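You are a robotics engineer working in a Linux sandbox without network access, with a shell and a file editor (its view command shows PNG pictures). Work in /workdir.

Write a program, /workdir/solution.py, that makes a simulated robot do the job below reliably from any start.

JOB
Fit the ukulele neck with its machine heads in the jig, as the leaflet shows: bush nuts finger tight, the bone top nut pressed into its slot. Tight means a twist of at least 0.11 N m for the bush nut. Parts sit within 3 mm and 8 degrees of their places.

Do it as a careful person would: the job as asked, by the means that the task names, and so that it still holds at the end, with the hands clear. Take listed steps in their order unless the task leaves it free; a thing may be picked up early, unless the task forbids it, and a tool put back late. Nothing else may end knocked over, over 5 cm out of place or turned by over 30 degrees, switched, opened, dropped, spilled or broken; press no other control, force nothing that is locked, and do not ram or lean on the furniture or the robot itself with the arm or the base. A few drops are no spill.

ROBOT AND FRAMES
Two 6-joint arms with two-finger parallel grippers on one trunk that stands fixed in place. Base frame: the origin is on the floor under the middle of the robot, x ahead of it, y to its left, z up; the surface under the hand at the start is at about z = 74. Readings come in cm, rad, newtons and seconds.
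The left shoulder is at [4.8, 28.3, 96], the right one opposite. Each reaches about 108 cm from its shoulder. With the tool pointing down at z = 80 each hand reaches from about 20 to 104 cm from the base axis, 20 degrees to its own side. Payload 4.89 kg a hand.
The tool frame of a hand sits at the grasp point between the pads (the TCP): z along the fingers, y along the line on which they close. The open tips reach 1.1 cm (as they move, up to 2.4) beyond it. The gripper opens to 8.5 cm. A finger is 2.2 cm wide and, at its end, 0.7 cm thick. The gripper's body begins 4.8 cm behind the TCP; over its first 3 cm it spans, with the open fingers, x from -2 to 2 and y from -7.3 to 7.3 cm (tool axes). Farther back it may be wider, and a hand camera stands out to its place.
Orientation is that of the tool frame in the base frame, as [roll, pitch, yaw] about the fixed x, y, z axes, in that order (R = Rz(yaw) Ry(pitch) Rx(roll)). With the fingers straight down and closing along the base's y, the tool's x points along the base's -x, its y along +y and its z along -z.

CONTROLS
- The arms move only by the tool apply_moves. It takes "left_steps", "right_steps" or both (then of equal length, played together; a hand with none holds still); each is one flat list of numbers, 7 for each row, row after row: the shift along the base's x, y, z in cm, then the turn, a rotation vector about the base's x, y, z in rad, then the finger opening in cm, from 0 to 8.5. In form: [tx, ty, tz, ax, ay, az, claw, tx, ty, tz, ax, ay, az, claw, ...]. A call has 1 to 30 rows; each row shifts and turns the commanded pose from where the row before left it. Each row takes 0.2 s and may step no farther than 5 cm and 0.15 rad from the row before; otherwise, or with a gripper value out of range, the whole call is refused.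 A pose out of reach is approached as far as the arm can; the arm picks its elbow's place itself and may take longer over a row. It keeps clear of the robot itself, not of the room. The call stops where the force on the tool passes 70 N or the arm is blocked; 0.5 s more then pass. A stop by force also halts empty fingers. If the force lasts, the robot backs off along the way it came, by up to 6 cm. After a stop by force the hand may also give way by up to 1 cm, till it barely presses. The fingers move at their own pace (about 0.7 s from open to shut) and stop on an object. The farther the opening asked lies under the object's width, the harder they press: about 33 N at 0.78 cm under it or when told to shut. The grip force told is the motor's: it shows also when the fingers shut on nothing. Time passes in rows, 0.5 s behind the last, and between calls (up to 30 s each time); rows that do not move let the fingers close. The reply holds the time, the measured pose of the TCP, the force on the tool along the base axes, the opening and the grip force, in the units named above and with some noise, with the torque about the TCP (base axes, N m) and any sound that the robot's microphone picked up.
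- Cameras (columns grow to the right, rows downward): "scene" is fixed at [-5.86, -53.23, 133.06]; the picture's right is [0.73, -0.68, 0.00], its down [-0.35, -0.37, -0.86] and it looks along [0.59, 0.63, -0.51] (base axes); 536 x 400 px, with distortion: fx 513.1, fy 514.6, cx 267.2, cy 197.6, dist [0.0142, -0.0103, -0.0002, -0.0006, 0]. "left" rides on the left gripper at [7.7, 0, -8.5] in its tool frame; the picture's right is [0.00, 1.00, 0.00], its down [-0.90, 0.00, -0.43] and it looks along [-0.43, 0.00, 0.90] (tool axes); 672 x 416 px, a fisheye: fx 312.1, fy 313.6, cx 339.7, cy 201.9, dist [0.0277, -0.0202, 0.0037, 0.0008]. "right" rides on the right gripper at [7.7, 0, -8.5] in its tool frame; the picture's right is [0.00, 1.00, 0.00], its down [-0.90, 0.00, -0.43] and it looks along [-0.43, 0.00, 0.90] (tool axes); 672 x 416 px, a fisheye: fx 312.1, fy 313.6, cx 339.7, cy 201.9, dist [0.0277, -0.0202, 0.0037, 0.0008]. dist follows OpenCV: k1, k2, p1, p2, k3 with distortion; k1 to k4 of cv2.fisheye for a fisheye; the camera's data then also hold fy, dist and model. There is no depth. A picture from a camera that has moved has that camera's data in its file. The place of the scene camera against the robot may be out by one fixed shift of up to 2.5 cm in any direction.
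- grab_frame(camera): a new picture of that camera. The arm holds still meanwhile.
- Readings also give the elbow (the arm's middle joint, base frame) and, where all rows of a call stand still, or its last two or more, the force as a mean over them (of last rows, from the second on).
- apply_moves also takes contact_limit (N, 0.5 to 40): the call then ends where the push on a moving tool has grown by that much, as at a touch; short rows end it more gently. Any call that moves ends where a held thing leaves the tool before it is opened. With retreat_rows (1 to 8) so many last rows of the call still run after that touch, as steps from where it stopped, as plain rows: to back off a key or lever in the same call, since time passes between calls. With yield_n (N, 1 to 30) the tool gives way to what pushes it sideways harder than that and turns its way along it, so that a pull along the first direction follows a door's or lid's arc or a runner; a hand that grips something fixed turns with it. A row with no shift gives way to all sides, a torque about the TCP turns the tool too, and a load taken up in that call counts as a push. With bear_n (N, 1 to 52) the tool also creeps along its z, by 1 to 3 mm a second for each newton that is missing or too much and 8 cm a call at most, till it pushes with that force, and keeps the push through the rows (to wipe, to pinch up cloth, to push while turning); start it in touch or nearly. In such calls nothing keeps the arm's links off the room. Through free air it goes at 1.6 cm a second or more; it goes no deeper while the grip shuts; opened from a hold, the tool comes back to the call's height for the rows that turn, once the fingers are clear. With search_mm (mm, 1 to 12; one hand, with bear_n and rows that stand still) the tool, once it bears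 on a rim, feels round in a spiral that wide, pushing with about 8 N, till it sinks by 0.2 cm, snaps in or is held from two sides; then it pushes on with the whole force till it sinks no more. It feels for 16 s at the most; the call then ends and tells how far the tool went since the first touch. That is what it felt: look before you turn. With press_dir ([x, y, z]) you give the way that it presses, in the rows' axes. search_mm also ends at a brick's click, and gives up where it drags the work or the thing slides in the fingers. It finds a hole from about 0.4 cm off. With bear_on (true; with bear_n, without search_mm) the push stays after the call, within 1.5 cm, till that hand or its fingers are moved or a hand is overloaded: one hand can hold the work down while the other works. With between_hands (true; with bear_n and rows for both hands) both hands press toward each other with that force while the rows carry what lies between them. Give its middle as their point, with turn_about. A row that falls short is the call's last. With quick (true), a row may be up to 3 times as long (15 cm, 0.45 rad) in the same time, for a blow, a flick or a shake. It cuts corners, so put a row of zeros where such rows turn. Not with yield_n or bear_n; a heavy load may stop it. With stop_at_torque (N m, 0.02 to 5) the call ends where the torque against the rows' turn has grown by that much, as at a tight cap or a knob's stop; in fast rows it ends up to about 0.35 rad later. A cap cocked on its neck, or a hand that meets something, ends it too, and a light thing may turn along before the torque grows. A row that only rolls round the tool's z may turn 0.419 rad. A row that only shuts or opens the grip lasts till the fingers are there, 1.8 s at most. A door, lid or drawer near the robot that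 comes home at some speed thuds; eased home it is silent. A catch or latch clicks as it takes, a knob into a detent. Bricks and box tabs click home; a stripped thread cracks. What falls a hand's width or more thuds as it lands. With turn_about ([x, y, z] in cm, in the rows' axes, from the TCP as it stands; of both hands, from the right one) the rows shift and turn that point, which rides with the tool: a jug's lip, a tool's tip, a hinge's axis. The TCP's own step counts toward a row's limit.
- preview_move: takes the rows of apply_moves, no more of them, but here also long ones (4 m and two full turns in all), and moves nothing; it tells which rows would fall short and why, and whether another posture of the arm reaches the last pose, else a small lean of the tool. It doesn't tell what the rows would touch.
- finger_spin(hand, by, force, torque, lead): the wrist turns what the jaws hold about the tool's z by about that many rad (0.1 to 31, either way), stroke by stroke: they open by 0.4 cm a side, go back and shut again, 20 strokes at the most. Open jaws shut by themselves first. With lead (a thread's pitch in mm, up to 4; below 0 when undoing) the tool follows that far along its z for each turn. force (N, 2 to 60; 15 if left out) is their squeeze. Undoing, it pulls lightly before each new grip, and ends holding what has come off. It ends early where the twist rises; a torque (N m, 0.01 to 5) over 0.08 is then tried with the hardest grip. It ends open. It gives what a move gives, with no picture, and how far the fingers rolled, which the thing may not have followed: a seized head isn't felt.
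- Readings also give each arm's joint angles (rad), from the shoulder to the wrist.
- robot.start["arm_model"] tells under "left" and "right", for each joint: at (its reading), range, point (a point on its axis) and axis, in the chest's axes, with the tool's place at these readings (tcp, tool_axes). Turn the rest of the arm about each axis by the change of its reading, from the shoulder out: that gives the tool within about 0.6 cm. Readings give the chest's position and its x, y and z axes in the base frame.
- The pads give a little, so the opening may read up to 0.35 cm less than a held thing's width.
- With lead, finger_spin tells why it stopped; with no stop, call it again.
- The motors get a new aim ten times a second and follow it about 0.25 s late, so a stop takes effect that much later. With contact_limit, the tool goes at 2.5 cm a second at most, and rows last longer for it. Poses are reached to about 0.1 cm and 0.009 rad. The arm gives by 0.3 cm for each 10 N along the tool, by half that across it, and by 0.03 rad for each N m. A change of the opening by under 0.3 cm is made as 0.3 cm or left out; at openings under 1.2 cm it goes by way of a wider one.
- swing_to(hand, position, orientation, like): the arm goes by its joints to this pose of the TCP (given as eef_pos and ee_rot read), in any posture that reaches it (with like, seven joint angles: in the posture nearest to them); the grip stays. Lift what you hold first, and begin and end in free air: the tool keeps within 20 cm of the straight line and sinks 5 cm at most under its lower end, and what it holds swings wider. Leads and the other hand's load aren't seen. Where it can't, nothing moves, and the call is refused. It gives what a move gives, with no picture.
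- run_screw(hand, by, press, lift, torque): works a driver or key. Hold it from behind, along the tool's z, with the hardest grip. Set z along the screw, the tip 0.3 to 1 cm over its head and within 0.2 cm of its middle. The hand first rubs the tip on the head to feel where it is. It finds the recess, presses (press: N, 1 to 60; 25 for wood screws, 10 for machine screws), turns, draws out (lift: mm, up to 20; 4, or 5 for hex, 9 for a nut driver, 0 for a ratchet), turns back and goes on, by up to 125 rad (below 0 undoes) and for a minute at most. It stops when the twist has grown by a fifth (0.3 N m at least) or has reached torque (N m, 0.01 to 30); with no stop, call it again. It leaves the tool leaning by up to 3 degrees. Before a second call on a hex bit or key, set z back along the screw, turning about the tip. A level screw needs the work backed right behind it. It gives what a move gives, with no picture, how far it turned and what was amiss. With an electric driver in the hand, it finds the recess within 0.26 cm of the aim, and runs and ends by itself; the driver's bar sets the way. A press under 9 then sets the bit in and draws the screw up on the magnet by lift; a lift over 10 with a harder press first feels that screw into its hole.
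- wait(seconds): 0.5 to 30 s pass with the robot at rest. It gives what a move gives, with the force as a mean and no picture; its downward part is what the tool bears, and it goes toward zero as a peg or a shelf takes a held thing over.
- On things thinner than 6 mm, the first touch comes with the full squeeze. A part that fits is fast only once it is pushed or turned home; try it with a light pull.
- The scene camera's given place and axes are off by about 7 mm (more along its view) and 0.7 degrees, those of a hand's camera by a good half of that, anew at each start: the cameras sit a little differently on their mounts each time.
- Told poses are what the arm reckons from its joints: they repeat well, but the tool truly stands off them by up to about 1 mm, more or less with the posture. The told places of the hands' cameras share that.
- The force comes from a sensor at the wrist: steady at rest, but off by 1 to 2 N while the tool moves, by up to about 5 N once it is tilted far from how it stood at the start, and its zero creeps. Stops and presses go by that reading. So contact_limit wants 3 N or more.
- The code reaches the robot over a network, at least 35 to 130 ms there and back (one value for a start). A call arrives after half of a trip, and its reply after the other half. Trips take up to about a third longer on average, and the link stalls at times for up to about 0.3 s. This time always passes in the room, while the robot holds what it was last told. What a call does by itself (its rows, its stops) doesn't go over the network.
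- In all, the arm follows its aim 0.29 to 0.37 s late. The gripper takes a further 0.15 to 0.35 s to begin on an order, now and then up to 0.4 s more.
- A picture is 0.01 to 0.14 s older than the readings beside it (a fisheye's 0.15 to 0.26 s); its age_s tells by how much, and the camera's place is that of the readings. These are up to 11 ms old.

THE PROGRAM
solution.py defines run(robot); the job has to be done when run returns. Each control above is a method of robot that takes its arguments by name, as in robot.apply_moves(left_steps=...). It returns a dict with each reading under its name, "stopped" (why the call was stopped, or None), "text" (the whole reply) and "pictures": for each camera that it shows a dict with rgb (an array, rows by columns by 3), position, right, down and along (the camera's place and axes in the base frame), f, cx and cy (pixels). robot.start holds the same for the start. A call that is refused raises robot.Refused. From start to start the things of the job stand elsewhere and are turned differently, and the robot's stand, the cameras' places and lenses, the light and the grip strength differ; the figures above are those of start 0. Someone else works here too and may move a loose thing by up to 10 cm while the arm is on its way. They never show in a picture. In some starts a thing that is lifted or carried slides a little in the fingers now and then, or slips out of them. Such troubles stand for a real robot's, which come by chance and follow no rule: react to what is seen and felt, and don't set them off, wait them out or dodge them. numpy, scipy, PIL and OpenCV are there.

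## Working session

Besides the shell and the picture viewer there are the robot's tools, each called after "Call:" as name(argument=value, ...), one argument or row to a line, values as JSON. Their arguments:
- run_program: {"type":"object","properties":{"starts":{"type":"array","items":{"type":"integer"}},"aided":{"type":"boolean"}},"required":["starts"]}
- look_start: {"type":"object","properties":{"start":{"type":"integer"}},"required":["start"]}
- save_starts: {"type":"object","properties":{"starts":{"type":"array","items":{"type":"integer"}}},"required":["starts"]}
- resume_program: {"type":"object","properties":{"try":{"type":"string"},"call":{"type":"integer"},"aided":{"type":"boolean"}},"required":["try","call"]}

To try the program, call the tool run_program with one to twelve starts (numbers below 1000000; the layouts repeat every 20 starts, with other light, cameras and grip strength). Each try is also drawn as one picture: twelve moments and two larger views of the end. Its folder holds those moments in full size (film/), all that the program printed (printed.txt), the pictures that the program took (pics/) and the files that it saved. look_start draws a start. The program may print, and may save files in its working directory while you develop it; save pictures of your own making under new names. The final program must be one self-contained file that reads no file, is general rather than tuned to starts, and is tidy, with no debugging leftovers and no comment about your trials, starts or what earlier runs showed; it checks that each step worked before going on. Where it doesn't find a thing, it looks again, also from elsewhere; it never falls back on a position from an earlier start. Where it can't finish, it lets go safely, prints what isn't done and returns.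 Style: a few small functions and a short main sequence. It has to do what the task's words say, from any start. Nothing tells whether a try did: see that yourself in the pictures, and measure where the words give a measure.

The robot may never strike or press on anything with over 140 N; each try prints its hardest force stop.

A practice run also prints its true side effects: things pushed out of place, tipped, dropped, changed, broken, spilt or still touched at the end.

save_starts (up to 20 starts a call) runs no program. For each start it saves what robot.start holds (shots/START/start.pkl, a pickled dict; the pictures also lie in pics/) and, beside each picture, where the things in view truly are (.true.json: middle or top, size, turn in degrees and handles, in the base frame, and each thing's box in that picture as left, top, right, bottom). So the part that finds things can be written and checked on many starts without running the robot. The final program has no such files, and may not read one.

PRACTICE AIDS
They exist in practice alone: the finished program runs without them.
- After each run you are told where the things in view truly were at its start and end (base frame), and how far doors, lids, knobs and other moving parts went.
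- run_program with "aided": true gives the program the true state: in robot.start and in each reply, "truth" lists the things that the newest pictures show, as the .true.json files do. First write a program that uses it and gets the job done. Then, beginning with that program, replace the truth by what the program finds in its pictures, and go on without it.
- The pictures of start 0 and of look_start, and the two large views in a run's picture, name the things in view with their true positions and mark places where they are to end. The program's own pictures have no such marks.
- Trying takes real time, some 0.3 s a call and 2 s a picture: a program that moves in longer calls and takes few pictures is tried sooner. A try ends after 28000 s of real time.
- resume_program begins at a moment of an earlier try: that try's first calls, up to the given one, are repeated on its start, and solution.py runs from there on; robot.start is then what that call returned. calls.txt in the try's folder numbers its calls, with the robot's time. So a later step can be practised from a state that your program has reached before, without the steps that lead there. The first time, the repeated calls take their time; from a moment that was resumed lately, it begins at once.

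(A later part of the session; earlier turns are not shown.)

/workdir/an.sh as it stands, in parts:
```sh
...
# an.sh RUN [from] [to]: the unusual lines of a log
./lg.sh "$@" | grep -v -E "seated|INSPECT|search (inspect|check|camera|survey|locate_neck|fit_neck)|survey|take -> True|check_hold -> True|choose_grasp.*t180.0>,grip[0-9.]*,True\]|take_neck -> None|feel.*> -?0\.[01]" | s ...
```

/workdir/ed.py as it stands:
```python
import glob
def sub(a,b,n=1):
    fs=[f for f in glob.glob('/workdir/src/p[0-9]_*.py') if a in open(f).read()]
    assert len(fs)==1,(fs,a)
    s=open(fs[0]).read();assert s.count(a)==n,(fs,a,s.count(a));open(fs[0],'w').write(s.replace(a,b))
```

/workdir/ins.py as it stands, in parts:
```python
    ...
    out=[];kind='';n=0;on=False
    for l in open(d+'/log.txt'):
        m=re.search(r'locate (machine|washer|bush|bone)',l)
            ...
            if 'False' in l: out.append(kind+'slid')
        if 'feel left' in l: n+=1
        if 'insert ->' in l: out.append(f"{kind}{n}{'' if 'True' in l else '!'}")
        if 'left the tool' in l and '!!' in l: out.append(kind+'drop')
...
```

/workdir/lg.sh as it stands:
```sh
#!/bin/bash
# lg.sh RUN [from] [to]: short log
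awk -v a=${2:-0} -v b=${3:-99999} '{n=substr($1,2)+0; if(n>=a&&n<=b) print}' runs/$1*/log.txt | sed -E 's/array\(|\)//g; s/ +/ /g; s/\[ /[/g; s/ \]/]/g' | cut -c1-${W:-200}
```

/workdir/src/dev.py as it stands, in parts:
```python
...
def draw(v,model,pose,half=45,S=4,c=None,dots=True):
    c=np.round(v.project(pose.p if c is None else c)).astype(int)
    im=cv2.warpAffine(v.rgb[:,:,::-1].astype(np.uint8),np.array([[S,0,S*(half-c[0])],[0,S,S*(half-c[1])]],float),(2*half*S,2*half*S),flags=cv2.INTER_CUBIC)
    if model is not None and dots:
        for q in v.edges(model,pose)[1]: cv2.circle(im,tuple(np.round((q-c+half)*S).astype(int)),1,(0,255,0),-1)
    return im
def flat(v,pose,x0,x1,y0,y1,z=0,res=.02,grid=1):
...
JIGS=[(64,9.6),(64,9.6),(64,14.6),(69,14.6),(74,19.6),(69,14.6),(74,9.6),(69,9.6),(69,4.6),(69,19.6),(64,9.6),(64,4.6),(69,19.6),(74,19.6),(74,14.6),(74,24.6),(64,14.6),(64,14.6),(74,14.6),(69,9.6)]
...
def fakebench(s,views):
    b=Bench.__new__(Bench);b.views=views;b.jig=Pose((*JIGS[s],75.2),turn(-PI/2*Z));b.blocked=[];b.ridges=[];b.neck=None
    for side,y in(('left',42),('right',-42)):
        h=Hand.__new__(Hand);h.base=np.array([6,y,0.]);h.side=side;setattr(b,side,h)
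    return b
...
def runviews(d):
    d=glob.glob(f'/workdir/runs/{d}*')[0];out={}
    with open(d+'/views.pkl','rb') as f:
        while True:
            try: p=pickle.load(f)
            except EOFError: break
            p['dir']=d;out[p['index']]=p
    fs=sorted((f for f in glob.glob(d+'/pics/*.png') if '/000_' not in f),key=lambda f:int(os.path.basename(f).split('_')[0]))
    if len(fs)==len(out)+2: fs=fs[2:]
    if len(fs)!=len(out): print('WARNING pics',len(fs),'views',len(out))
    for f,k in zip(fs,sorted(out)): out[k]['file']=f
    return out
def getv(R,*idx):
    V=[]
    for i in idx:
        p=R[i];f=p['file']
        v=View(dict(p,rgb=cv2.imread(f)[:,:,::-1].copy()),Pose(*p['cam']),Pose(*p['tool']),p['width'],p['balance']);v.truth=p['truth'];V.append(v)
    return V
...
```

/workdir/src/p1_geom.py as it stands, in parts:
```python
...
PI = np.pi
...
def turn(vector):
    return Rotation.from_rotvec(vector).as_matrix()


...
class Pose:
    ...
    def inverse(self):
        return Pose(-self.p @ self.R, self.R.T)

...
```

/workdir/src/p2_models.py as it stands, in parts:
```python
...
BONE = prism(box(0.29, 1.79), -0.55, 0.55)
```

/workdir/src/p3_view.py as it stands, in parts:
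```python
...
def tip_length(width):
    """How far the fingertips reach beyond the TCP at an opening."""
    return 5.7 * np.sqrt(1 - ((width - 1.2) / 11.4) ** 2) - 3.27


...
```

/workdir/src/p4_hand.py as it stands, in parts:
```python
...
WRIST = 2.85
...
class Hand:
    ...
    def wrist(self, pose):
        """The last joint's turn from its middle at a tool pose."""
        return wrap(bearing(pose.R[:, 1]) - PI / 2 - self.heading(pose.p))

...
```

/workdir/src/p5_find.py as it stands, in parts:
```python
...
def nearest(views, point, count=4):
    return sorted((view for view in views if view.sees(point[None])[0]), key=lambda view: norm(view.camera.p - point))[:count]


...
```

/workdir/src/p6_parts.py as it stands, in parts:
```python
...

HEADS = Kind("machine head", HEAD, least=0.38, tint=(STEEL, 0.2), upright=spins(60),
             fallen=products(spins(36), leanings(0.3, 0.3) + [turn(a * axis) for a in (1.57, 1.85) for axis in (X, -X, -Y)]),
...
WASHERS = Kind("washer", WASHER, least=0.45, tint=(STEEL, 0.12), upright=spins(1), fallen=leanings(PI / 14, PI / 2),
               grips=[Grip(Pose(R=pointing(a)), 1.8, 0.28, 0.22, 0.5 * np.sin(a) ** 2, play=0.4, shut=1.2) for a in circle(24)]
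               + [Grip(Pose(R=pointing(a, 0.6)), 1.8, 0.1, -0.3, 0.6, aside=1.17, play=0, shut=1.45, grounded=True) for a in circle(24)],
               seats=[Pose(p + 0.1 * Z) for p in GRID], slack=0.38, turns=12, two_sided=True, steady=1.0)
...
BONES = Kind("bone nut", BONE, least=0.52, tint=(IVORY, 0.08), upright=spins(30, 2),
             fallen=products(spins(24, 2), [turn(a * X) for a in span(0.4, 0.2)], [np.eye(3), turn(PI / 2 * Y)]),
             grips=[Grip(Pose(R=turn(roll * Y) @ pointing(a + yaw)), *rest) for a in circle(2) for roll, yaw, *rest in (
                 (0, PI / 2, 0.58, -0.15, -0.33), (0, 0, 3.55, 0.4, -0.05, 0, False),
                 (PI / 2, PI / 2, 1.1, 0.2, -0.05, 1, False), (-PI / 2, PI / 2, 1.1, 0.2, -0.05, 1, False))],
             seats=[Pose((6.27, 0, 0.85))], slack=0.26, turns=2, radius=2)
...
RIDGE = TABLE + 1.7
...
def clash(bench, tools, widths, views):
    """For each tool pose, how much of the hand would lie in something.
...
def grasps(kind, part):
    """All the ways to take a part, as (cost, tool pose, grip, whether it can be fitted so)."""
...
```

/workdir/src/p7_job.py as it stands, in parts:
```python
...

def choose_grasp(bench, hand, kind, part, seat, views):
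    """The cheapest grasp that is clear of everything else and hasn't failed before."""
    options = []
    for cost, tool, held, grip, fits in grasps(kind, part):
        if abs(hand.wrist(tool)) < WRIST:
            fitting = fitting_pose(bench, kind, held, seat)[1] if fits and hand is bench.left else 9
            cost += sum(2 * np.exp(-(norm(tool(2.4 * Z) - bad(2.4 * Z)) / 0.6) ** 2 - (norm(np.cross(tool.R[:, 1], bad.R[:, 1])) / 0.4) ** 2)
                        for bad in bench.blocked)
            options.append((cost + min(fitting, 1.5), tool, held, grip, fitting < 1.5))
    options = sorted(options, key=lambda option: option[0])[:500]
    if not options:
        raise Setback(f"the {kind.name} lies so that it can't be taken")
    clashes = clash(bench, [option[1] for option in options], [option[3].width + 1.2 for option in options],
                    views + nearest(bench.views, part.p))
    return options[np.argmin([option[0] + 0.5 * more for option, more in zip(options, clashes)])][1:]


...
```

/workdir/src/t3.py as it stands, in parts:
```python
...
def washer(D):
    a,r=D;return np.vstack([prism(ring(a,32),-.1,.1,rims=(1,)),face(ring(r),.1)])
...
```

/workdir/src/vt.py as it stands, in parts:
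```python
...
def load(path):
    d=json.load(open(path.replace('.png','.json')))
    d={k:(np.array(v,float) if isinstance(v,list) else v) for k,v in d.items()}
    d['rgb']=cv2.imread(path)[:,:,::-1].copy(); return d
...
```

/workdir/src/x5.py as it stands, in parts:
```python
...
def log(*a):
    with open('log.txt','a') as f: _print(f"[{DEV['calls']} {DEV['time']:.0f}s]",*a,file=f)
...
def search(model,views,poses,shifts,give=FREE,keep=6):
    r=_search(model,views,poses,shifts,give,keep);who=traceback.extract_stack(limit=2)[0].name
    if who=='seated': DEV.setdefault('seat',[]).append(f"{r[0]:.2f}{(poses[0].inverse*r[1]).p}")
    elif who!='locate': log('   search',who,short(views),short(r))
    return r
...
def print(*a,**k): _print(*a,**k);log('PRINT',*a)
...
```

```bash
cd /workdir && cat > src/t15.py <<'EOF'
from dev import *
import re
for d in sorted(glob.glob('/workdir/runs/048_*')+glob.glob('/workdir/runs/043_*')):
    R={}
    with open(d+'/views.pkl','rb') as f:
        while True:
            try: p=pickle.load(f)
            except Exception: break
            R[p['index']]=p
    L=open(d+'/log.txt').read().split('\n');L=[re.sub(r'\[\s+','[',l) for l in L]
    for i,l in enumerate(L):
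        if 'Done: machine' in l: break
        if 'choose_grasp' in l: cg=re.findall(r'<\[([^\]]*)\] y(\S+) t',l)
        if 'check_hold -> True' in l:
            m=re.search(r'#(\d+)\] \[([\d.]+),<\[([^\]]*)\] y(\S+) t',L[i-2]);k=int(m[1]);hp=np.array(m[3].split(),float);hy=float(m[4])
            n=-1;sh=[]
            for l2 in L[i+1:]:
                if 'feel left' in l2: n+=1;sh.append(l2.split()[-1])
                if 'insert ->' in l2: break
            else: continue
            # truth from the picture inside the hand
            T=[t for t in R[k]['truth'] if 'machine head' in t['name']];t=max(T,key=lambda t:t['centre'][2])
            print(d[-3:],k,'n',n,'q',m[2],'planned',cg[1],'seen',hp,hy,'true',t['centre'],t['yaw'],t['tilt'],sh[1:4])
EOF
cd src; python3 t15.py | cut -c1-200
```

```text
161 196 n 1 q 0.46 planned ('0.   0.   3.73', '30.0') seen [-0.02  0.    3.67] 30.1 true [60.5, 12.4, 84.1] 90.0 0 ['0.17']
161 229 n 1 q 0.49 planned ('0.2  0.   3.73', '15.0') seen [0.29 0.   3.67] 15.9 true [60.5, 7.2, 84.0] 89.0 1 ['0.33']
161 285 n 3 q 0.49 planned ('-0.   -0.    3.73', '60.0') seen [ 0.12 -0.    3.66] 60.8 true [67.6, 6.9, 84.1] -90.0 0 ['0.75', '0.78', '0.16']
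161 503 n 1 q 0.42 planned ('0.   -0.    3.73', '60.0') seen [0.04 0.   3.71] 63.6 true [67.6, 11.9, 84.0] -95.0 0 ['0.23']
172 150 n 1 q 0.58 planned ('-0.    0.    3.73', '-15.0') seen [0.03 0.   3.72] -14.8 true [65.4, 22.4, 84.0] 90.0 0 ['0.20']
172 183 n 4 q 0.41 planned ('0.2  0.   3.73', '60.0') seen [ 0.3  -0.    3.74] 60.9 true [65.5, 17.2, 83.9] 89.0 1 ['0.69', '0.69', '0.76']
172 265 n 1 q 0.58 planned ('0.   0.   3.73', '60.0') seen [ 0.06 -0.    3.76] 59.3 true [72.6, 16.8, 84.0] -90.0 0 ['0.16']
172 319 n 3 q 0.50 planned ('0.   0.   3.73', '60.0') seen [ 0.07 -0.    3.73] 59.4 true [72.6, 22.0, 83.9] -90.0 1 ['0.73', '0.39', '0.20']
173 148 n 1 q 0.49 planned ('0.   -0.    3.73', '0.0') seen [0.09 0.   3.72] 1.5 true [70.5, 22.4, 84.0] 89.0 0 ['0.21']
173 177 n 1 q 0.46 planned ('-0.    0.    3.73', '-0.0') seen [0.05 0.   3.72] 0.5 true [70.5, 17.2, 84.1] 90.0 1 ['0.16']
173 206 n 1 q 0.40 planned ('0.2  -0.    3.73', '75.0') seen [0.14 0.   3.72] 74.8 true [77.5, 16.8, 84.0] -90.0 0 ['0.20']
173 269 n 5 q 0.40 planned ('0.   0.   3.73', '60.0') seen [-0.08  0.    3.78] 60.1 true [77.5, 22.0, 84.0] -90.0 0 ['0.74', '0.40', '0.72']
174 149 n 4 q 0.55 planned ('0.   0.   3.73', '-0.0') seen [0.02 0.   3.75] 0.3 true [70.5, 17.4, 84.0] 90.0 0 ['0.39', '0.50', '0.77']
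174 197 n 4 q 0.53 planned ('0.   -0.    3.73', '-15.0') seen [0.07 0.   3.72] -14.7 true [70.5, 12.2, 84.0] 89.0 0 ['0.42', '0.50', '0.40']
174 242 n 1 q 0.47 planned ('0.   0.   3.73', '-60.0') seen [0.14 0.   3.75] -59.6 true [77.6, 11.8, 83.9] -90.0 0 ['0.23']
174 345 n 1 q 0.48 planned ('0.   -0.    3.73', '60.0') seen [ 0.1  -0.    3.72] 60.3 true [77.6, 17.1, 83.9] -90.0 0 ['0.20']
180 48 n 1 q 0.58 planned ('0.   -0.    3.73', '-0.0') seen [0.03 0.   3.76] -0.7 true [60.5, 12.4, 83.9] 90.0 1 ['0.13']
180 78 n 1 q 0.54 planned ('0.   0.   3.73', '-15.0') seen [-0.01  0.    3.77] -15.0 true [60.5, 7.1, 83.9] 90.0 1 ['0.18']
180 108 n 7 q 0.50 planned ('0.   0.   3.73', '60.0') seen [ 0.11 -0.    3.77] 61.0 true [67.5, 6.9, 84.0] -89.0 0 ['0.73', '0.81', '0.69']
180 195 n 1 q 0.45 planned ('-0.2   0.    3.73', '90.0') seen [-0.27 -0.    3.75] 88.0 true [67.6, 12.0, 83.9] -90.0 0 ['0.34']
183 47 n 1 q 0.61 planned ('0.   -0.    3.73', '-0.0') seen [0.03 0.   3.74] 0.6 true [65.5, 17.4, 84.0] 90.0 0 ['0.35']
183 84 n 1 q 0.62 planned ('0.   0.   3.73', '0.0') seen [0.02 0.   3.75] 0.6 true [65.4, 12.2, 84.0] 90.0 0 ['0.35']
183 119 n 11 q 0.38 planned ('0.   0.   3.73', '60.0') seen [-0.04 -0.    3.74] 55.7 true [72.5, 11.8, 83.4] -93.0 5 ['1.35', '1.34', '1.34']
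183 220 n 1 q 0.54 planned ('0.   -0.    3.73', '60.0') seen [ 0.02 -0.    3.69] 59.4 true [72.5, 11.8, 84.0] -90.0 0 ['0.19']
183 249 n 4 q 0.49 planned ('0.   0.   3.73', '75.0') seen [-0.04 -0.    3.75] 73.3 true [72.6, 17.0, 83.9] -90.0 0 ['0.74', '0.52', '0.82']
184 47 n 4 q 0.62 planned ('-0.   -0.    3.73', '-15.0') seen [0.06 0.   3.75] -14.9 true [70.5, 22.4, 83.9] 90.0 0 ['0.72', '0.52', '0.74']
184 105 n 1 q 0.60 planned ('0.   -0.    3.73', '0.0') seen [0.08 0.   3.73] -0.1 true [70.4, 17.2, 84.0] 90.0 0 ['0.34']
184 134 n 1 q 0.55 planned ('-0.    0.    3.73', '75.0') seen [-0.01 -0.    3.72] 72.8 true [77.5, 16.8, 84.0] -89.0 0 ['0.19']
184 163 n 3 q 0.51 planned ('0.   0.   3.73', '-60.0') seen [-0.05 -0.    3.68] -60.2 true [77.5, 22.0, 84.0] -90.0 0 ['0.72', '0.42', '0.29']
185 47 n 1 q 0.51 planned ('0.   -0.    3.73', '-0.0') seen [-0.01  0.    3.69] 0.4 true [65.5, 17.4, 84.1] 89.0 0 ['0.18']
185 76 n 1 q 0.56 planned ('0.   -0.    3.73', '-0.0') seen [0.06 0.   3.67] 0.2 true [65.5, 12.4, 84.0] 90.0 0 ['0.36']
185 105 n 2 q 0.48 planned ('-0.2   0.    3.73', '-60.0') seen [-0.03  0.    3.74] -61.2 true [72.6, 11.8, 84.0] -89.0 0 ['0.67', '0.37']
185 148 n 4 q 0.38 planned ('0.   0.   3.73', '60.0') seen [-0.06  0.    3.79] 59.3 true [72.5, 17.0, 83.9] -89.0 0 ['0.37', '0.49', '0.85']
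187 48 n 1 q 0.48 planned ('0.   0.   3.73', '-0.0') seen [0.01 0.   3.66] -0.2 true [65.5, 12.3, 84.1] 91.0 0 ['0.37']
187 79 n 1 q 0.50 planned ('-0.    0.    3.73', '-15.0') seen [0.04 0.   3.71] -14.0 true [65.4, 7.2, 84.0] 89.0 1 ['0.28']
187 108 n 2 q 0.46 planned ('-0.4   0.    3.73', '-60.0') seen [-0.34  0.    3.69] -59.5 true [72.5, 6.8, 84.0] -90.0 0 ['0.70', '0.33']
187 144 n 1 q 0.50 planned ('0.   -0.    3.73', '90.0') seen [0.04 0.   3.76] 89.6 true [72.5, 12.0, 84.0] -90.0 0 ['0.19']
189 47 n 1 q 0.58 planned ('0.   0.   3.73', '-0.0') seen [0.03 0.   3.67] -0.0 true [65.4, 22.3, 84.0] 90.0 0 ['0.36']
189 76 n 1 q 0.61 planned ('0.   0.   3.73', '-30.0') seen [-0.    0.    3.78] -29.8 true [65.5, 17.2, 83.9] 90.0 1 ['0.32']
189 182 n 11 q 0.49 planned ('0.   0.   3.73', '60.0') seen [0.04 0.   3.69] 63.2 true [72.6, 16.7, 83.9] -96.0 1 ['0.73', '0.45', '0.74']
189 280 n 2 q 0.55 planned ('0.   -0.    3.73', '60.0') seen [ 0.05 -0.    3.66] 58.9 true [72.5, 16.8, 84.0] -89.0 0 ['0.76', '0.17']
189 347 n 11 q 0.46 planned ('0.   -0.    3.73', '60.0') seen [ 0.01 -0.    3.71] 57.4 true [72.6, 22.0, 83.4] -93.0 5 ['1.21', '1.22', '1.19']
189 458 n 2 q 0.49 planned ('-0.    0.    3.73', '60.0') seen [ 0.04 -0.    3.75] 59.6 true [72.5, 22.1, 83.9] -90.0 0 ['0.72', '0.36']
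195 94 n 1 q 0.50 planned ('0.2  0.   3.73', '15.0') seen [0.26 0.   3.68] 15.1 true [70.5, 27.4, 84.0] 90.0 0 ['0.19']
195 124 n 4 q 0.61 planned ('0.   0.   3.73', '-15.0') seen [0.04 0.   3.73] -14.7 true [70.5, 22.2, 83.9] 90.0 0 ['0.78', '0.52', '0.75']
195 182 n 5 q 0.49 planned ('0.   -0.    3.73', '-60.0') seen [ 0.06 -0.    3.67] -59.9 true [77.6, 21.9, 84.0] -90.0 1 ['0.40', '0.45', '0.85']
197 55 n 4 q 0.64 planned ('0.   -0.    3.73', '-0.0') seen [0.04 0.   3.72] -1.1 true [60.5, 17.6, 83.9] 91.0 0 ['0.76', '0.50', '0.45']
197 103 n 3 q 0.61 planned ('-0.    0.    3.73', '-0.0') seen [0.04 0.   3.74] -0.0 true [60.4, 12.2, 84.0] 90.0 0 ['0.37', '0.42', '0.17']
197 154 n 2 q 0.55 planned ('-0.    0.    3.73', '60.0') seen [ 0.02 -0.    3.71] 59.9 true [67.5, 11.8, 84.0] -89.0 0 ['0.70', '0.15']
197 195 n 2 q 0.47 planned ('-0.    0.    3.73', '-60.0') seen [0.05 0.   3.69] -60.0 true [67.5, 17.1, 84.0] -89.0 0 ['0.70', '0.15']
```

```bash
cd /workdir && ./lg.sh 050_start205 | awk '/Done: bush nuts tight/{f=1} f' | grep -v -E "INSPECT|search inspect|seated|feel.* 0.50 ->" | cut -c1-150 | head -60; cat > src/t15.py <<'EOF'
from dev import *
import re
R=runviews('050_start205')
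L=[l for l in open('/workdir/runs/050_start205/log.txt') if 'locate bone' in l]
ims=[]
for l in (L[0],L[-1]):
    idx=list(map(int,re.findall(r'#(\d+)',l)));m=re.search(r'<\[([^\]]*)\] y(\S+) t',l);P=Pose(np.array(m[1].split(),float),turn(np.radians(float(m[2]))*Z))
    ims.append(np.hstack([draw(v,BONE,P,110,2) for v in getv(R,*idx)]))
cv2.imwrite('/workdir/v/a.png',np.vstack(ims))
EOF
cd src; python3 t15.py
```

```text
[1256 2553s] PRINT Done: bush nuts tight
[1262 2577s] locate bone nut [#1258,#1260,#1262] [62.94, -12.53, 74.6] [270] 2.60 -> [0.74,<[62.84 -12.56 74.57] y174.4 t0.0>]
[1262 2577s] choose_grasp -> [<[62.04 -12.48 76.48] y-5.6 t180.0>,<[0.8 -0. 1.91] y180.0 t180.0>,grip3.55,False]
[1266 2590s] feel left [0. , 0. , -2.5] 0.25 -> 0.83
[1268 2592s] take -> False
[1281 2609s] locate bone nut [#1277,#1279,#1281] [62.84, -12.56, 74.57] [270] 2.60 -> [0.74,<[62.84 -12.55 74.61] y-5.3 t0.0>]
[1281 2609s] choose_grasp -> [<[62.05 -12.48 76.51] y174.7 t180.0>,<[-0.8 0. 1.91] y-180.0 t180.0>,grip3.55,False]
[1285 2621s] feel left [0. , -0. , -2.5] 0.25 -> 0.81
[1287 2624s] take -> False
[1300 2640s] locate bone nut [#1296,#1298,#1300] [62.84, -12.55, 74.61] [270] 2.60 -> [0.72,<[62.84 -12.53 74.61] y-5.5 t0.0>]
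[1300 2640s] choose_grasp -> [<[62.64 -12.52 76.51] y174.5 t180.0>,<[-0.2 0. 1.91] y180.0 t180.0>,grip3.55,False]
[1304 2651s] feel left [0. , -0. , -2.5] 0.25 -> 0.83
[1306 2654s] take -> False
[1319 2671s] locate bone nut [#1315,#1317,#1319] [62.84, -12.53, 74.61] [270] 2.60 -> [0.74,<[62.84 -12.56 74.64] y174.6 t0.0>]
[1319 2671s] choose_grasp -> [<[62.04 -12.49 76.55] y-5.4 t180.0>,<[0.8 0. 1.91] y-180.0 t180.0>,grip3.55,False]
[1324 2685s] feel left [0. , -0. , -2.5] 0.25 -> 0.78
[1326 2688s] take -> False
[1339 2704s] locate bone nut [#1335,#1337,#1339] [62.84, -12.56, 74.64] [270] 2.60 -> [0.74,<[62.85 -12.55 74.61] y174.5 t0.0>]
[1339 2704s] choose_grasp -> [<[63.04 -12.57 76.52] y174.5 t180.0>,<[0.2 0. 1.91] y-0.0 t180.0>,grip3.55,False]
[1343 2716s] feel left [0. , -0. , -2.5] 0.25 -> 0.85
[1345 2719s] take -> False
[1358 2736s] locate bone nut [#1354,#1356,#1358] [62.85, -12.55, 74.61] [270] 2.60 -> [0.74,<[62.84 -12.57 74.63] y174.6 t0.0>]
[1358 2736s] choose_grasp -> [<[62.05 -12.49 76.54] y-5.4 t180.0>,<[0.8 0. 1.91] y-180.0 t180.0>,grip3.55,False]
[1362 2749s] feel left [0. , -0. , -2.5] 0.25 -> 0.65
[1364 2752s] take -> False
[1377 2767s] locate bone nut [#1373,#1375,#1377] [62.84, -12.57, 74.63] [270] 2.60 -> [0.74,<[62.85 -12.56 74.59] y174.7 t0.0>]
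[1377 2767s] choose_grasp -> [<[62.85 -12.56 77.16] y-95.3 t180.0>,<[0. -0. 2.57] y90.0 t180.0>,grip0.58,True]
[1381 2780s] feel left [0. , -0. , -2.5] 0.25 -> 0.42
[1383 2782s] take -> False
[1396 2799s] locate bone nut [#1392,#1394,#1396] [62.85, -12.56, 74.59] [270] 2.60 -> [0.72,<[62.84 -12.54 74.61] y-5.3 t0.0>]
[1396 2799s] choose_grasp -> [<[63.04 -12.56 76.52] y174.7 t180.0>,<[0.2 -0. 1.91] y-180.0 t180.0>,grip3.55,False]
[1400 2809s] feel left [0. , -0. , -2.5] 0.25 -> 0.87
[1402 2812s] take -> False
[1415 2829s] locate bone nut [#1411,#1413,#1415] [62.84, -12.54, 74.61] [270] 2.60 -> [0.73,<[62.85 -12.57 74.62] y174.5 t0.0>]
[1415 2829s] choose_grasp -> [<[62.89 -12.17 77.19] y-95.5 t180.0>,<[0.4 0. 2.57] y90.0 t180.0>,grip0.58,True]
[1421 2842s] feel left [0. , -0. , -2.5] 0.25 -> 0.51
[1423 2845s] take -> False
[1436 2861s] locate bone nut [#1432,#1434,#1436] [62.85, -12.57, 74.62] [270] 2.60 -> [0.74,<[62.82 -12.58 74.63] y174.4 t0.0>]
[1436 2861s] choose_grasp -> [<[62.03 -12.5 76.54] y-5.6 t180.0>,<[0.8 0. 1.91] y180.0 t180.0>,grip3.55,False]
[1443 2877s] feel left [0. , -0. , -2.5] 0.25 -> -0.05
[1444 2878s] take -> True
[1445 2880s] free_spot left -0.00 -> <[58. 22. 74.] y159.0 t180.0>
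[1449 2892s] feel left [-0., -0., -4.] 0.20 -> 1.58
[1452 2897s] set_down left bone nut -> None
[1465 2913s] locate bone nut [#1461,#1463,#1465] [58. , 22. , 74.4] [270] 2.60 -> [0.66,<[57.95 22.02 74.63] y159.1 t0.0>]
[1465 2913s] choose_grasp -> [<[57.95 22.02 77.2] y69.1 t180.0>,<[0. -0. 2.57] y-90.0 t180.0>,grip0.58,True]
[1469 2924s] feel left [0. , -0. , -2.5] 0.25 -> -0.01
[1470 2926s] take -> True
[1474 2932s] search check_hold [#1474] [0.65,<[0.04 -0. 2.54] y-90.0 t180.0>]
[1474 2932s] search check_hold [#1474] [0.65,<[0.16 0. 2.32] y-90.0 t179.8>]
[1474 2932s] check_hold -> True
[1477 2936s] feel left [-0. , -0. , -1.5] 0.25 -> 0.12
[1479 2940s] feel left [-0. , -0. , -1.21] 0.10 -> 0.30
[1479 2940s] insert -> True
[1491 2958s] feel left [-0. , -0. , -1.3] -> 0.42
[1492 2962s] !! apply_moves None ['heard: snap']
[1492 2962s] bear {'bear_n': 28} <[68.99 8.26 81.45] y89.9 t179.5>
[1493 2964s] press -> True
[1500 2972s] PRINT Done: bone nut into its slot
[1503 2980s] END real 4652
```

View /workdir/v/a.png

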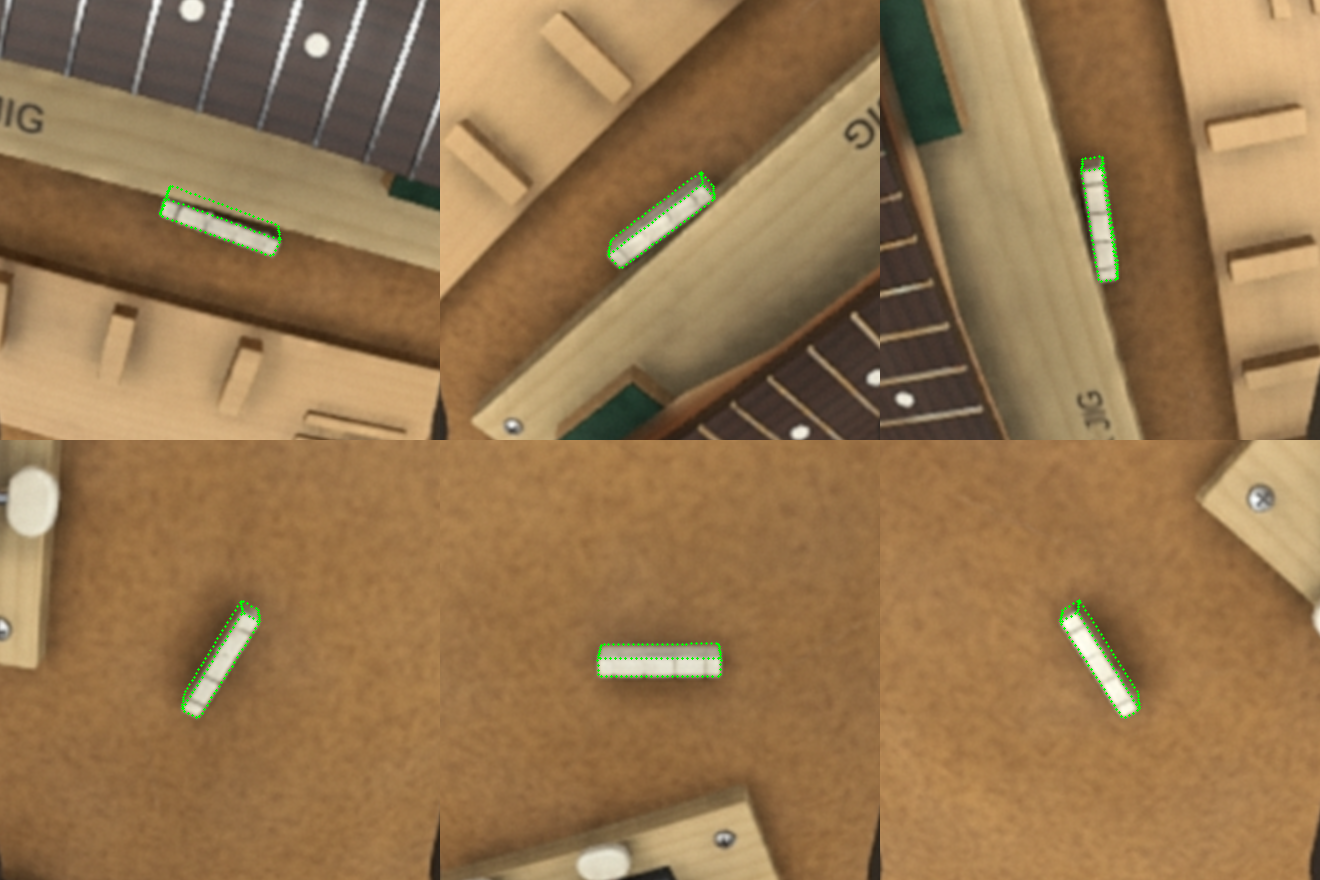

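```bash
cd /workdir && ./lg.sh 050_start205 1250 1257 | grep INSPECT | head -1; cat > src/t15.py <<'EOF'
from dev import *
R=runviews('050_start205');ks=sorted(R)
J=Pose((69.03,14.61,75.22),turn(-PI/2*Z))
V=getv(R,1258,1260,1262)+getv(R,29,31,33)
ims=[flat(v,J,20,41,-8,8,0,.04,1) for v in V[:2]]+[flat(v,J,-11,10,-8,8,0,.04,1) for v in V[3:5]]
cv2.imwrite('/workdir/v/a.png',np.vstack([np.hstack(ims[:2]),np.hstack(ims[2:])]))
EOF
cd src; python3 t15.py
```

```text
[1256 2553s] INSPECT <[69. 14.58 75.3] y-90.0 t0.0> <[0.02 0.03 2.42] y0.0 t0.0> truth neck real 4083
```

View /workdir/v/a.png

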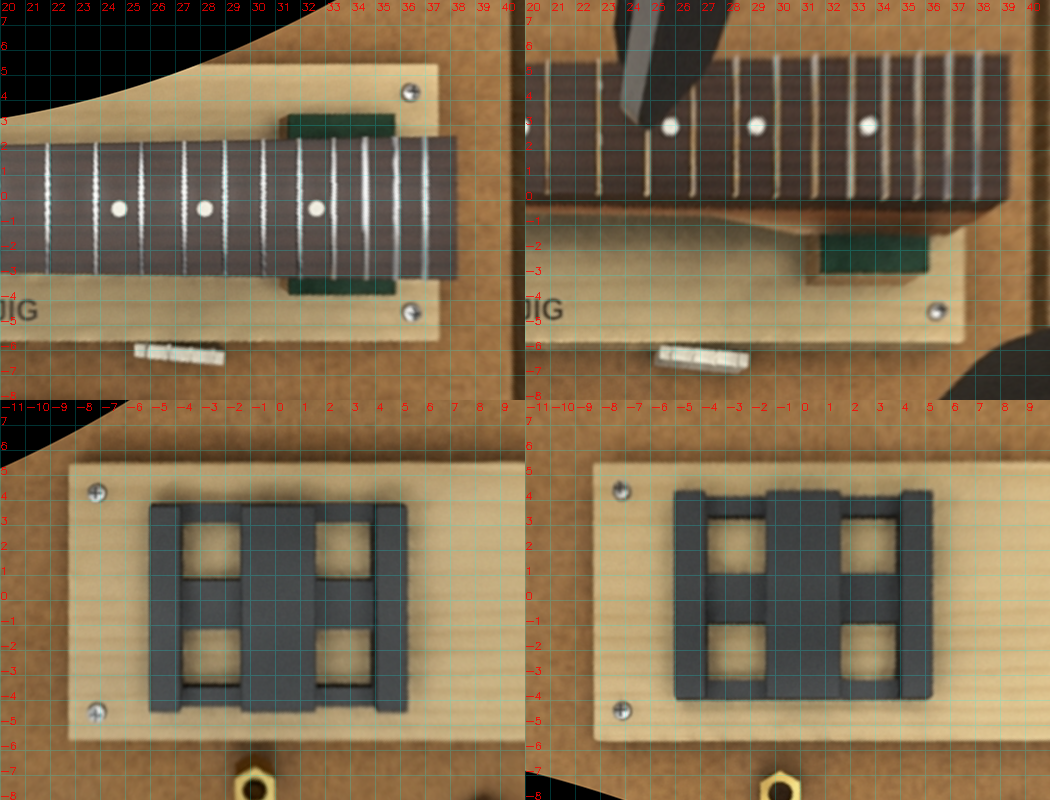

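```bash
cd /workdir && python3 - <<'EOF'
from ed import sub
sub('free *= (z > 0) | (abs(y) > 5.3) | (abs(x - 15) > 23)','free *= (z > 0) | (abs(y) > 5.5) | (abs(x - 14.6) > 22.9)')
sub('(0, 0, 3.55, 0.4, -0.05, 0, False),','(0, 0, 3.55, 0.4, -0.05, 0, False, 0, 1),')
EOF
cat > src/t15.py <<'EOF'
from dev import *
R=runviews('050_start205');ks=sorted(R)
def show(b,K,P,V,n=4):
    opts=[(c,t,h,g,f) for c,t,h,g,f in grasps(K,P) if abs(b.left.wrist(t))<WRIST]
    cl=clash(b,[o[1] for o in opts],[o[3].width+1.2 for o in opts],V+nearest(b.views,P.p))
    tot=np.array([o[0]+1.5*(not o[4]) for o in opts])+.5*cl;print(len(opts))
    for i in np.argsort(tot)[:n]: print(f'{opts[i][0]:.2f} {cl[i]:.2f}',opts[i][1],opts[i][2].p,opts[i][3].width,'corner',opts[i][1]([(-1.1,0,tip_length(1.65)),(1.1,0,tip_length(1.65))]).ravel())
S=getv(R,*[k for k in ks if 919<k<950]);print(len(S));b=fakebench(5,S);b.jig=Pose((69,14.58,75.3),turn(-PI/2*Z));V=getv(R,1258,1260,1262)
show(b,BONES,Pose((62.84,-12.56,74.6),turn(np.radians(174.5)*Z)),V,8)
show(b,BONES,Pose((57.95,22.02,74.63),turn(np.radians(159)*Z)),getv(R,1461,1463,1465),5)
EOF
cd src; python3 t15.py
```

```text
12
62
0.87 3.21 <[ 61.92 -12.47  76.66] yaw -5.5 tilt 145.6> [-0.4    0.     2.217] 3.55 corner [ 62.382 -12.516  74.033  64.19  -12.69   75.275]
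1.21 3.07 <[ 61.68 -12.45  76.66] yaw -5.5 tilt 145.6> [-0.2   -0.     2.354] 3.55 corner [ 62.141 -12.493  74.033  63.948 -12.667  75.275]
1.20 4.20 <[ 63.09 -12.58  76.74] yaw 174.5 tilt 145.6> [-1.     0.     1.908] 3.55 corner [ 62.631 -12.54   74.116  60.824 -12.366  75.358]
0.38 6.07 <[ 62.04 -12.48  76.51] yaw -5.5 tilt 180.0> [0.8   0.    1.908] 3.55 corner [ 60.949 -12.378  74.082  63.139 -12.589  74.082]
0.38 6.07 <[ 62.04 -12.48  76.51] yaw 174.5 tilt 180.0> [-0.8    0.     1.908] 3.55 corner [ 63.139 -12.589  74.082  60.949 -12.378  74.082]
0.60 6.07 <[ 61.84 -12.46  76.51] yaw 174.5 tilt 180.0> [-1.     0.     1.908] 3.55 corner [ 62.94  -12.57   74.082  60.75  -12.359  74.082]
0.60 6.07 <[ 61.84 -12.46  76.51] yaw -5.5 tilt 180.0> [1.    0.    1.908] 3.55 corner [ 60.75  -12.359  74.082  62.94  -12.57   74.082]
0.82 8.07 <[ 62.16 -12.49  76.66] yaw -5.5 tilt 145.6> [-0.6  -0.    2.08] 3.55 corner [ 62.623 -12.539  74.033  64.431 -12.713  75.275]
46
0.06 0.02 <[57.95 22.02 77.2 ] yaw 69.0 tilt 180.0> [0.    0.    2.572] 0.58 corner [57.556 20.993 74.776 58.344 23.047 74.776]
0.06 0.02 <[57.95 22.02 77.2 ] yaw -111.0 tilt 180.0> [0.    0.    2.572] 0.58 corner [58.344 23.047 74.776 57.556 20.993 74.776]
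0.08 0.02 <[57.88 21.83 77.2 ] yaw -111.0 tilt 180.0> [-0.2    0.     2.572] 0.58 corner [58.273 22.86  74.776 57.484 20.806 74.776]
0.08 0.02 <[57.88 21.83 77.2 ] yaw 69.0 tilt 180.0> [0.2   0.    2.572] 0.58 corner [57.484 20.806 74.776 58.273 22.86  74.776]
0.08 0.02 <[58.02 22.21 77.2 ] yaw 69.0 tilt 180.0> [-0.2   -0.     2.572] 0.58 corner [57.627 21.18  74.776 58.416 23.234 74.776]
```

```bash
cd /workdir && for s in 211 208 202; do echo == $s; ./lg.sh 050_start$s | awk '/Done: neck/{f=1} /Done: washers/{f=0} f' | grep -E "locate|choose|grip |!!|take -> False|insert|check_hold -> False" | sed -E 's/\[#[0-9#,]+\] \[[-0-9., ]+\] \[[0-9]+\] [0-9.]+ //; s/ [0-9]+s\]/]/; s/choose_grasp -> \[<\[[^]]*\]/ cg/; s/locate washer ->//; s/stopped in//; s/\(left.*//; s/,grip1.8,True\]//' | cut -c1-75 | awk '{printf "%s%s", (/^\[[0-9]+\]  \[0/?"\n":" "), $0}' | sed -E 's/ \[[0-9]+\]//g'; echo; done
```

```text
== 211

[231]  [0.83,<[51.72 -21.85 75.7] y0.5 t0.0>]  cg y-179.5 t180.0>,<[0. -0. 2.14] y180.0 t180.0> grip 1.2 1.84 23.7 insert -> True
[268]  [0.83,<[51.46 -26.03 75.66] y-1.3 t0.0>]  cg y178.7 t180.0>,<[0. -0. 2.14] y-180.0 t180.0> !! apply_moves  row 2 
[314]  [0.79,<[51.4 -24.25 74.83] y2.5 t0.0>]  cg y92.5 t145.6>,<[-1.17 0. 2.35] y90.0 t145.6> grip 1.45 1.43 0.7 take -> False
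[346]  [0.80,<[51.13 -24.51 74.86] y-2.9 t0.0>]  cg y-77.9 t145.6>,<[-1.17 0. 2.35] y-77.5 t145.6> grip 1.45 1.77 9.7 insert -> True
[380]  [0.79,<[52.72 -13.45 75.68] y1.8 t0.0>]  cg y1.8 t180.0>,<[0. -0. 2.14] y-0.0 t180.0> !! apply_moves  row 2 
[426]  [0.84,<[52.39 -13.75 75.68] y1.8 t0.0>]  cg y-178.2 t180.0>,<[0. 0. 2.14] y180.0 t180.0> grip 1.2 1.84 23.0 insert -> True
[455]  [0.80,<[52.46 -17.66 75.66] y-3.9 t0.0>]  cg y-3.9 t180.0>,<[0. 0. 2.14] y-0.0 t180.0> grip 1.2 1.77 22.9 insert -> True
== 208

[466]  [0.83,<[58.33 -12.48 75.64] y-0.2 t0.0>]  cg y179.8 t180.0>,<[-0. 0. 2.14] y180.0 t180.0> grip 1.2 1.76 17.9 insert -> True
[495]  [0.84,<[58.33 -16.68 75.63] y-4.2 t0.0>]  cg y25.8 t145.6>,<[-1.17 0. 2.32] y35.0 t145.6> grip 1.45 1.87 11.4 insert -> False
[600]  [0.75,<[56.46 5.45 74.1] y-1.7 t0.0>]  cg y-1.7 t145.6>,<[-1.17 0. 2.35] y-0.0 t145.6> grip 1.45 1.48 3.0 take -> False
[623]  [0.71,<[56.43 5.5 74.12] y-2.2 t0.0>]  cg y87.8 t145.6>,<[-1.17 0. 2.35] y90.0 t145.6> grip 1.45 1.76 8.6 !! apply_moves  row 5 
[672]  [0.72,<[56.5 5.55 74.1] y3.2 t0.0>]  cg y-116.8 t145.6>,<[-1.17 0. 2.35] y-115.5 t145.6> grip 1.45 1.76 6.1 !! apply_moves  row 1 
[723]  [0.84,<[58.32 -20.83 75.66] y0.8 t0.0>]  cg y-179.2 t180.0>,<[-0. 0. 2.14] y-180.0 t180.0> grip 1.2 1.76 17.3 insert -> True
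[752]  [0.72,<[56.68 5.37 74.14] y0.7 t0.0>]  cg y-134.3 t145.6>,<[-1.17 0. 2.35] y-129.5 t145.6> grip 1.45 1.76 7.0 insert -> True
[793]  [0.81,<[58.31 -25.01 75.65] y-4.1 t0.0>]  cg y175.9 t180.0>,<[0. 0. 2.14] y-180.0 t180.0> grip 1.2 1.76 16.9 insert -> True
== 202

[329]  [0.71,<[53.3 -15.08 75.53] y-2.3 t0.0>]  cg y147.7 t145.6>,<[-1.17 -0. 2.32] y145.0 t145.6> grip 1.45 1.84 14.4 insert -> False
[439]  [0.67,<[52.08 14.46 73.98] y2.0 t0.0>]  cg y2.0 t145.6>,<[-1.17 0. 2.35] y-0.0 t145.6> grip 1.45 1.48 1.3 take -> False
[463]  [0.70,<[52.1 14.31 73.98] y0.2 t0.0>]  cg y-179.8 t145.6>,<[-1.17 0. 2.35] y180.0 t145.6> grip 1.45 1.76 8.6 !! apply_moves  row 1 
[514]  [0.75,<[53.34 -10.81 75.57] y-0.6 t0.0>]  cg y179.4 t180.0>,<[-0. 0. 2.14] y180.0 t180.0> grip 1.2 1.76 20.9 insert -> True
[545]  [0.69,<[52.01 14.44 73.98] y-0.7 t0.0>]  cg y-120.7 t145.6>,<[-1.17 0. 2.35] y-115.5 t145.6> grip 1.45 1.76 8.9 insert -> True
[586]  [0.75,<[53.33 -2.4 75.58] y2.2 t0.0>]  cg y-177.8 t180.0>,<[0. 0. 2.14] y180.0 t180.0> grip 1.2 1.76 21.4 insert -> True
[616]  [0.77,<[53.36 -6.61 75.56] y4.7 t0.0>]  cg y-175.3 t180.0>,<[-0. -0. 2.14] y-180.0 t180.0> grip 1.2 1.76 24.9 check_hold -> False
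[645]  [0.74,<[51.43 22.25 73.98] y4.6 t0.0>]  cg y-130.4 t145.6>,<[-1.17 -0. 2.35] y-129.5 t145.6> grip 1.45 1.8 9.9 !! apply_moves  row 4 
[695]  [0.72,<[51.45 22.18 73.96] y-2.1 t0.0>]  cg y-77.1 t145.6>,<[-1.17 0. 2.35] y-77.5 t145.6> grip 1.45 1.76 11.1
[721]  [0.71,<[51.46 22.16 73.98] y-0.3 t0.0>]  cg y134.7 t145.6>,<[-1.17 0. 2.35] y129.5 t145.6> grip 1.45 1.4 2.1 take -> False
[745]  [0.72,<[51.44 22.15 74.01] y2.1 t0.0>]  cg y47.1 t145.6>,<[-1.17 0. 2.35] y50.5 t145.6> grip 1.45 1.73 8.9 !! apply_moves  row 5 
[795]  [0.72,<[51.6 22.08 74.01] y-1.3 t0.0>]  cg y-166.3 t145.6>,<[-1.17 0. 2.35] y-162.0 t145.6> grip 1.45 1.76 9.4 check_hold -> False
[827]  [0.72,<[51.57 13.85 73.97] y0.2 t0.0>]  cg y-74.8 t145.6>,<[-1.17 -0. 2.35] y-77.5 t145.6> grip 1.45 1.76 9.4 insert -> True
```

```bash
cd /workdir && python3 - <<'EOF'
from ed import sub
sub('''def on_ridge(washer):
    return abs(washer.p[2] - RIDGE) < 0.22 and washer.tilt < 0.2
''','''def over_jig(bench, points):
    return (abs(bench.jig.inverse(points)[..., :2] - (14.6, 0)) < (22.9, 5.5)).all(-1)


def on_ridge(bench, kind, part):
    """Whether this is a washer that lies on its narrow ridge, with its rim free."""
    return kind is WASHERS and abs(part.p[2] - RIDGE) < 0.35 and part.tilt < 0.2 and not over_jig(bench, part.p)
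''')
sub('''    x, y, z = bench.jig.inverse(points).T
    free *= (z > 0) | (abs(y) > 5.5) | (abs(x - 14.6) > 22.9)
    leaflet = y > 7.1 + 0.5 * z
''','''    _, y, z = bench.jig.inverse(points).T
    free *= (z > 0) | ~over_jig(bench, points)
    leaflet = y > 7.1 + 0.5 * z
''')
sub('''def grasps(kind, part):''','''def grasps(kind, part, raised):''')
sub('''    raised = kind is WASHERS and on_ridge(part)
''','')
sub('''in grasps(kind, part):''','''in grasps(kind, part, on_ridge(bench, kind, part)):''')
sub('''    if kind is WASHERS and on_ridge(part):
''','''    if on_ridge(bench, kind, part):
''')
EOF
for s in 202 205 208 209 210 211 215 216 218 219; do grep INSPECT runs/050_start$s/log.txt | tail -1 | cut -c1-110; grep -E "spin left" runs/050_start$s/log.txt | awk '{printf "%s ", $NF}'; echo; done
cat > src/t15.py <<'EOF'
from dev import *
import re
ims=[]
for s in (202,205,208,209,210,211,216,218,219):
    R=runviews(f'050_start{s}');ks=sorted(R);v,=getv(R,ks[-2]);J=Pose((*JIGS[s%20],77.7),turn(-PI/2*Z))
    im=draw(v,None,J*Pose(2*X),105,2);cv2.putText(im,str(s),(5,20),0,.7,(255,255,255),2);ims.append(im)
cv2.imwrite('/workdir/v/a.png',np.vstack([np.hstack(ims[i:i+3]) for i in(0,3,6)]))
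EOF
cd src; python3 t15.py
```

```text
[1340 2830s] INSPECT <[64.   14.62 75.16] y-89.9 t0.0> <[-0.03  0.    2.45] y0.4 t0.0> truth neck  real 4539
False False True False False True False False True False False True 
[1500 2972s] INSPECT <[69.   14.58 75.3 ] y-90.0 t0.0> <[0.04 0.03 2.41] y-0.1 t0.0> truth neck  real 4645
False False True False False True False False True False False True 
[1221 2640s] INSPECT <[69.02  4.64 75.22] y-90.0 t0.0> <[0.05 0.02 2.49] y0.0 t0.0> truth neck  real 4094
False False True False False True False False True False False True 
[796 1982s] INSPECT <[69.07 19.6  75.32] y-89.8 t0.0> <[0.06 0.   2.45] y0.2 t0.0> truth neck  real 3313
False False True False False True False False True False False True 
[853 2065s] INSPECT <[63.99  9.65 75.16] y-89.9 t0.0> <[0.02 0.03 2.47] y-0.0 t0.0> truth neck  real 3438
False False True False False True False False True False False True 
[777 1858s] INSPECT <[64.01  4.6  75.23] y-89.9 t0.0> <[ 0.02 -0.    2.47] y0.2 t0.0> truth neck  real 3123
False False True False False True False False True False False True 
[1402 2389s] INSPECT <[74.03 24.61 75.24] y-90.0 t0.0> <[ 0.09 -0.03  2.46] y0.2 t0.1> truth neck  real 3380

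[765 1886s] INSPECT <[64.01 14.54 75.25] y-89.9 t0.0> <[0.04 0.03 2.44] y0.1 t0.0> truth neck  real 3240
False False True False False True False False True False False True 
[743 1905s] INSPECT <[73.98 14.62 75.26] y-90.0 t0.0> <[0.04 0.03 2.43] y0.1 t0.0> truth neck  real 3210
False False True False False True False False True False False True 
[918 2192s] INSPECT <[68.98  9.56 75.33] y-89.9 t0.0> <[0.03 0.   2.39] y0.2 t0.0> truth neck  real 3711
False False True False False True False False True False False True 
```

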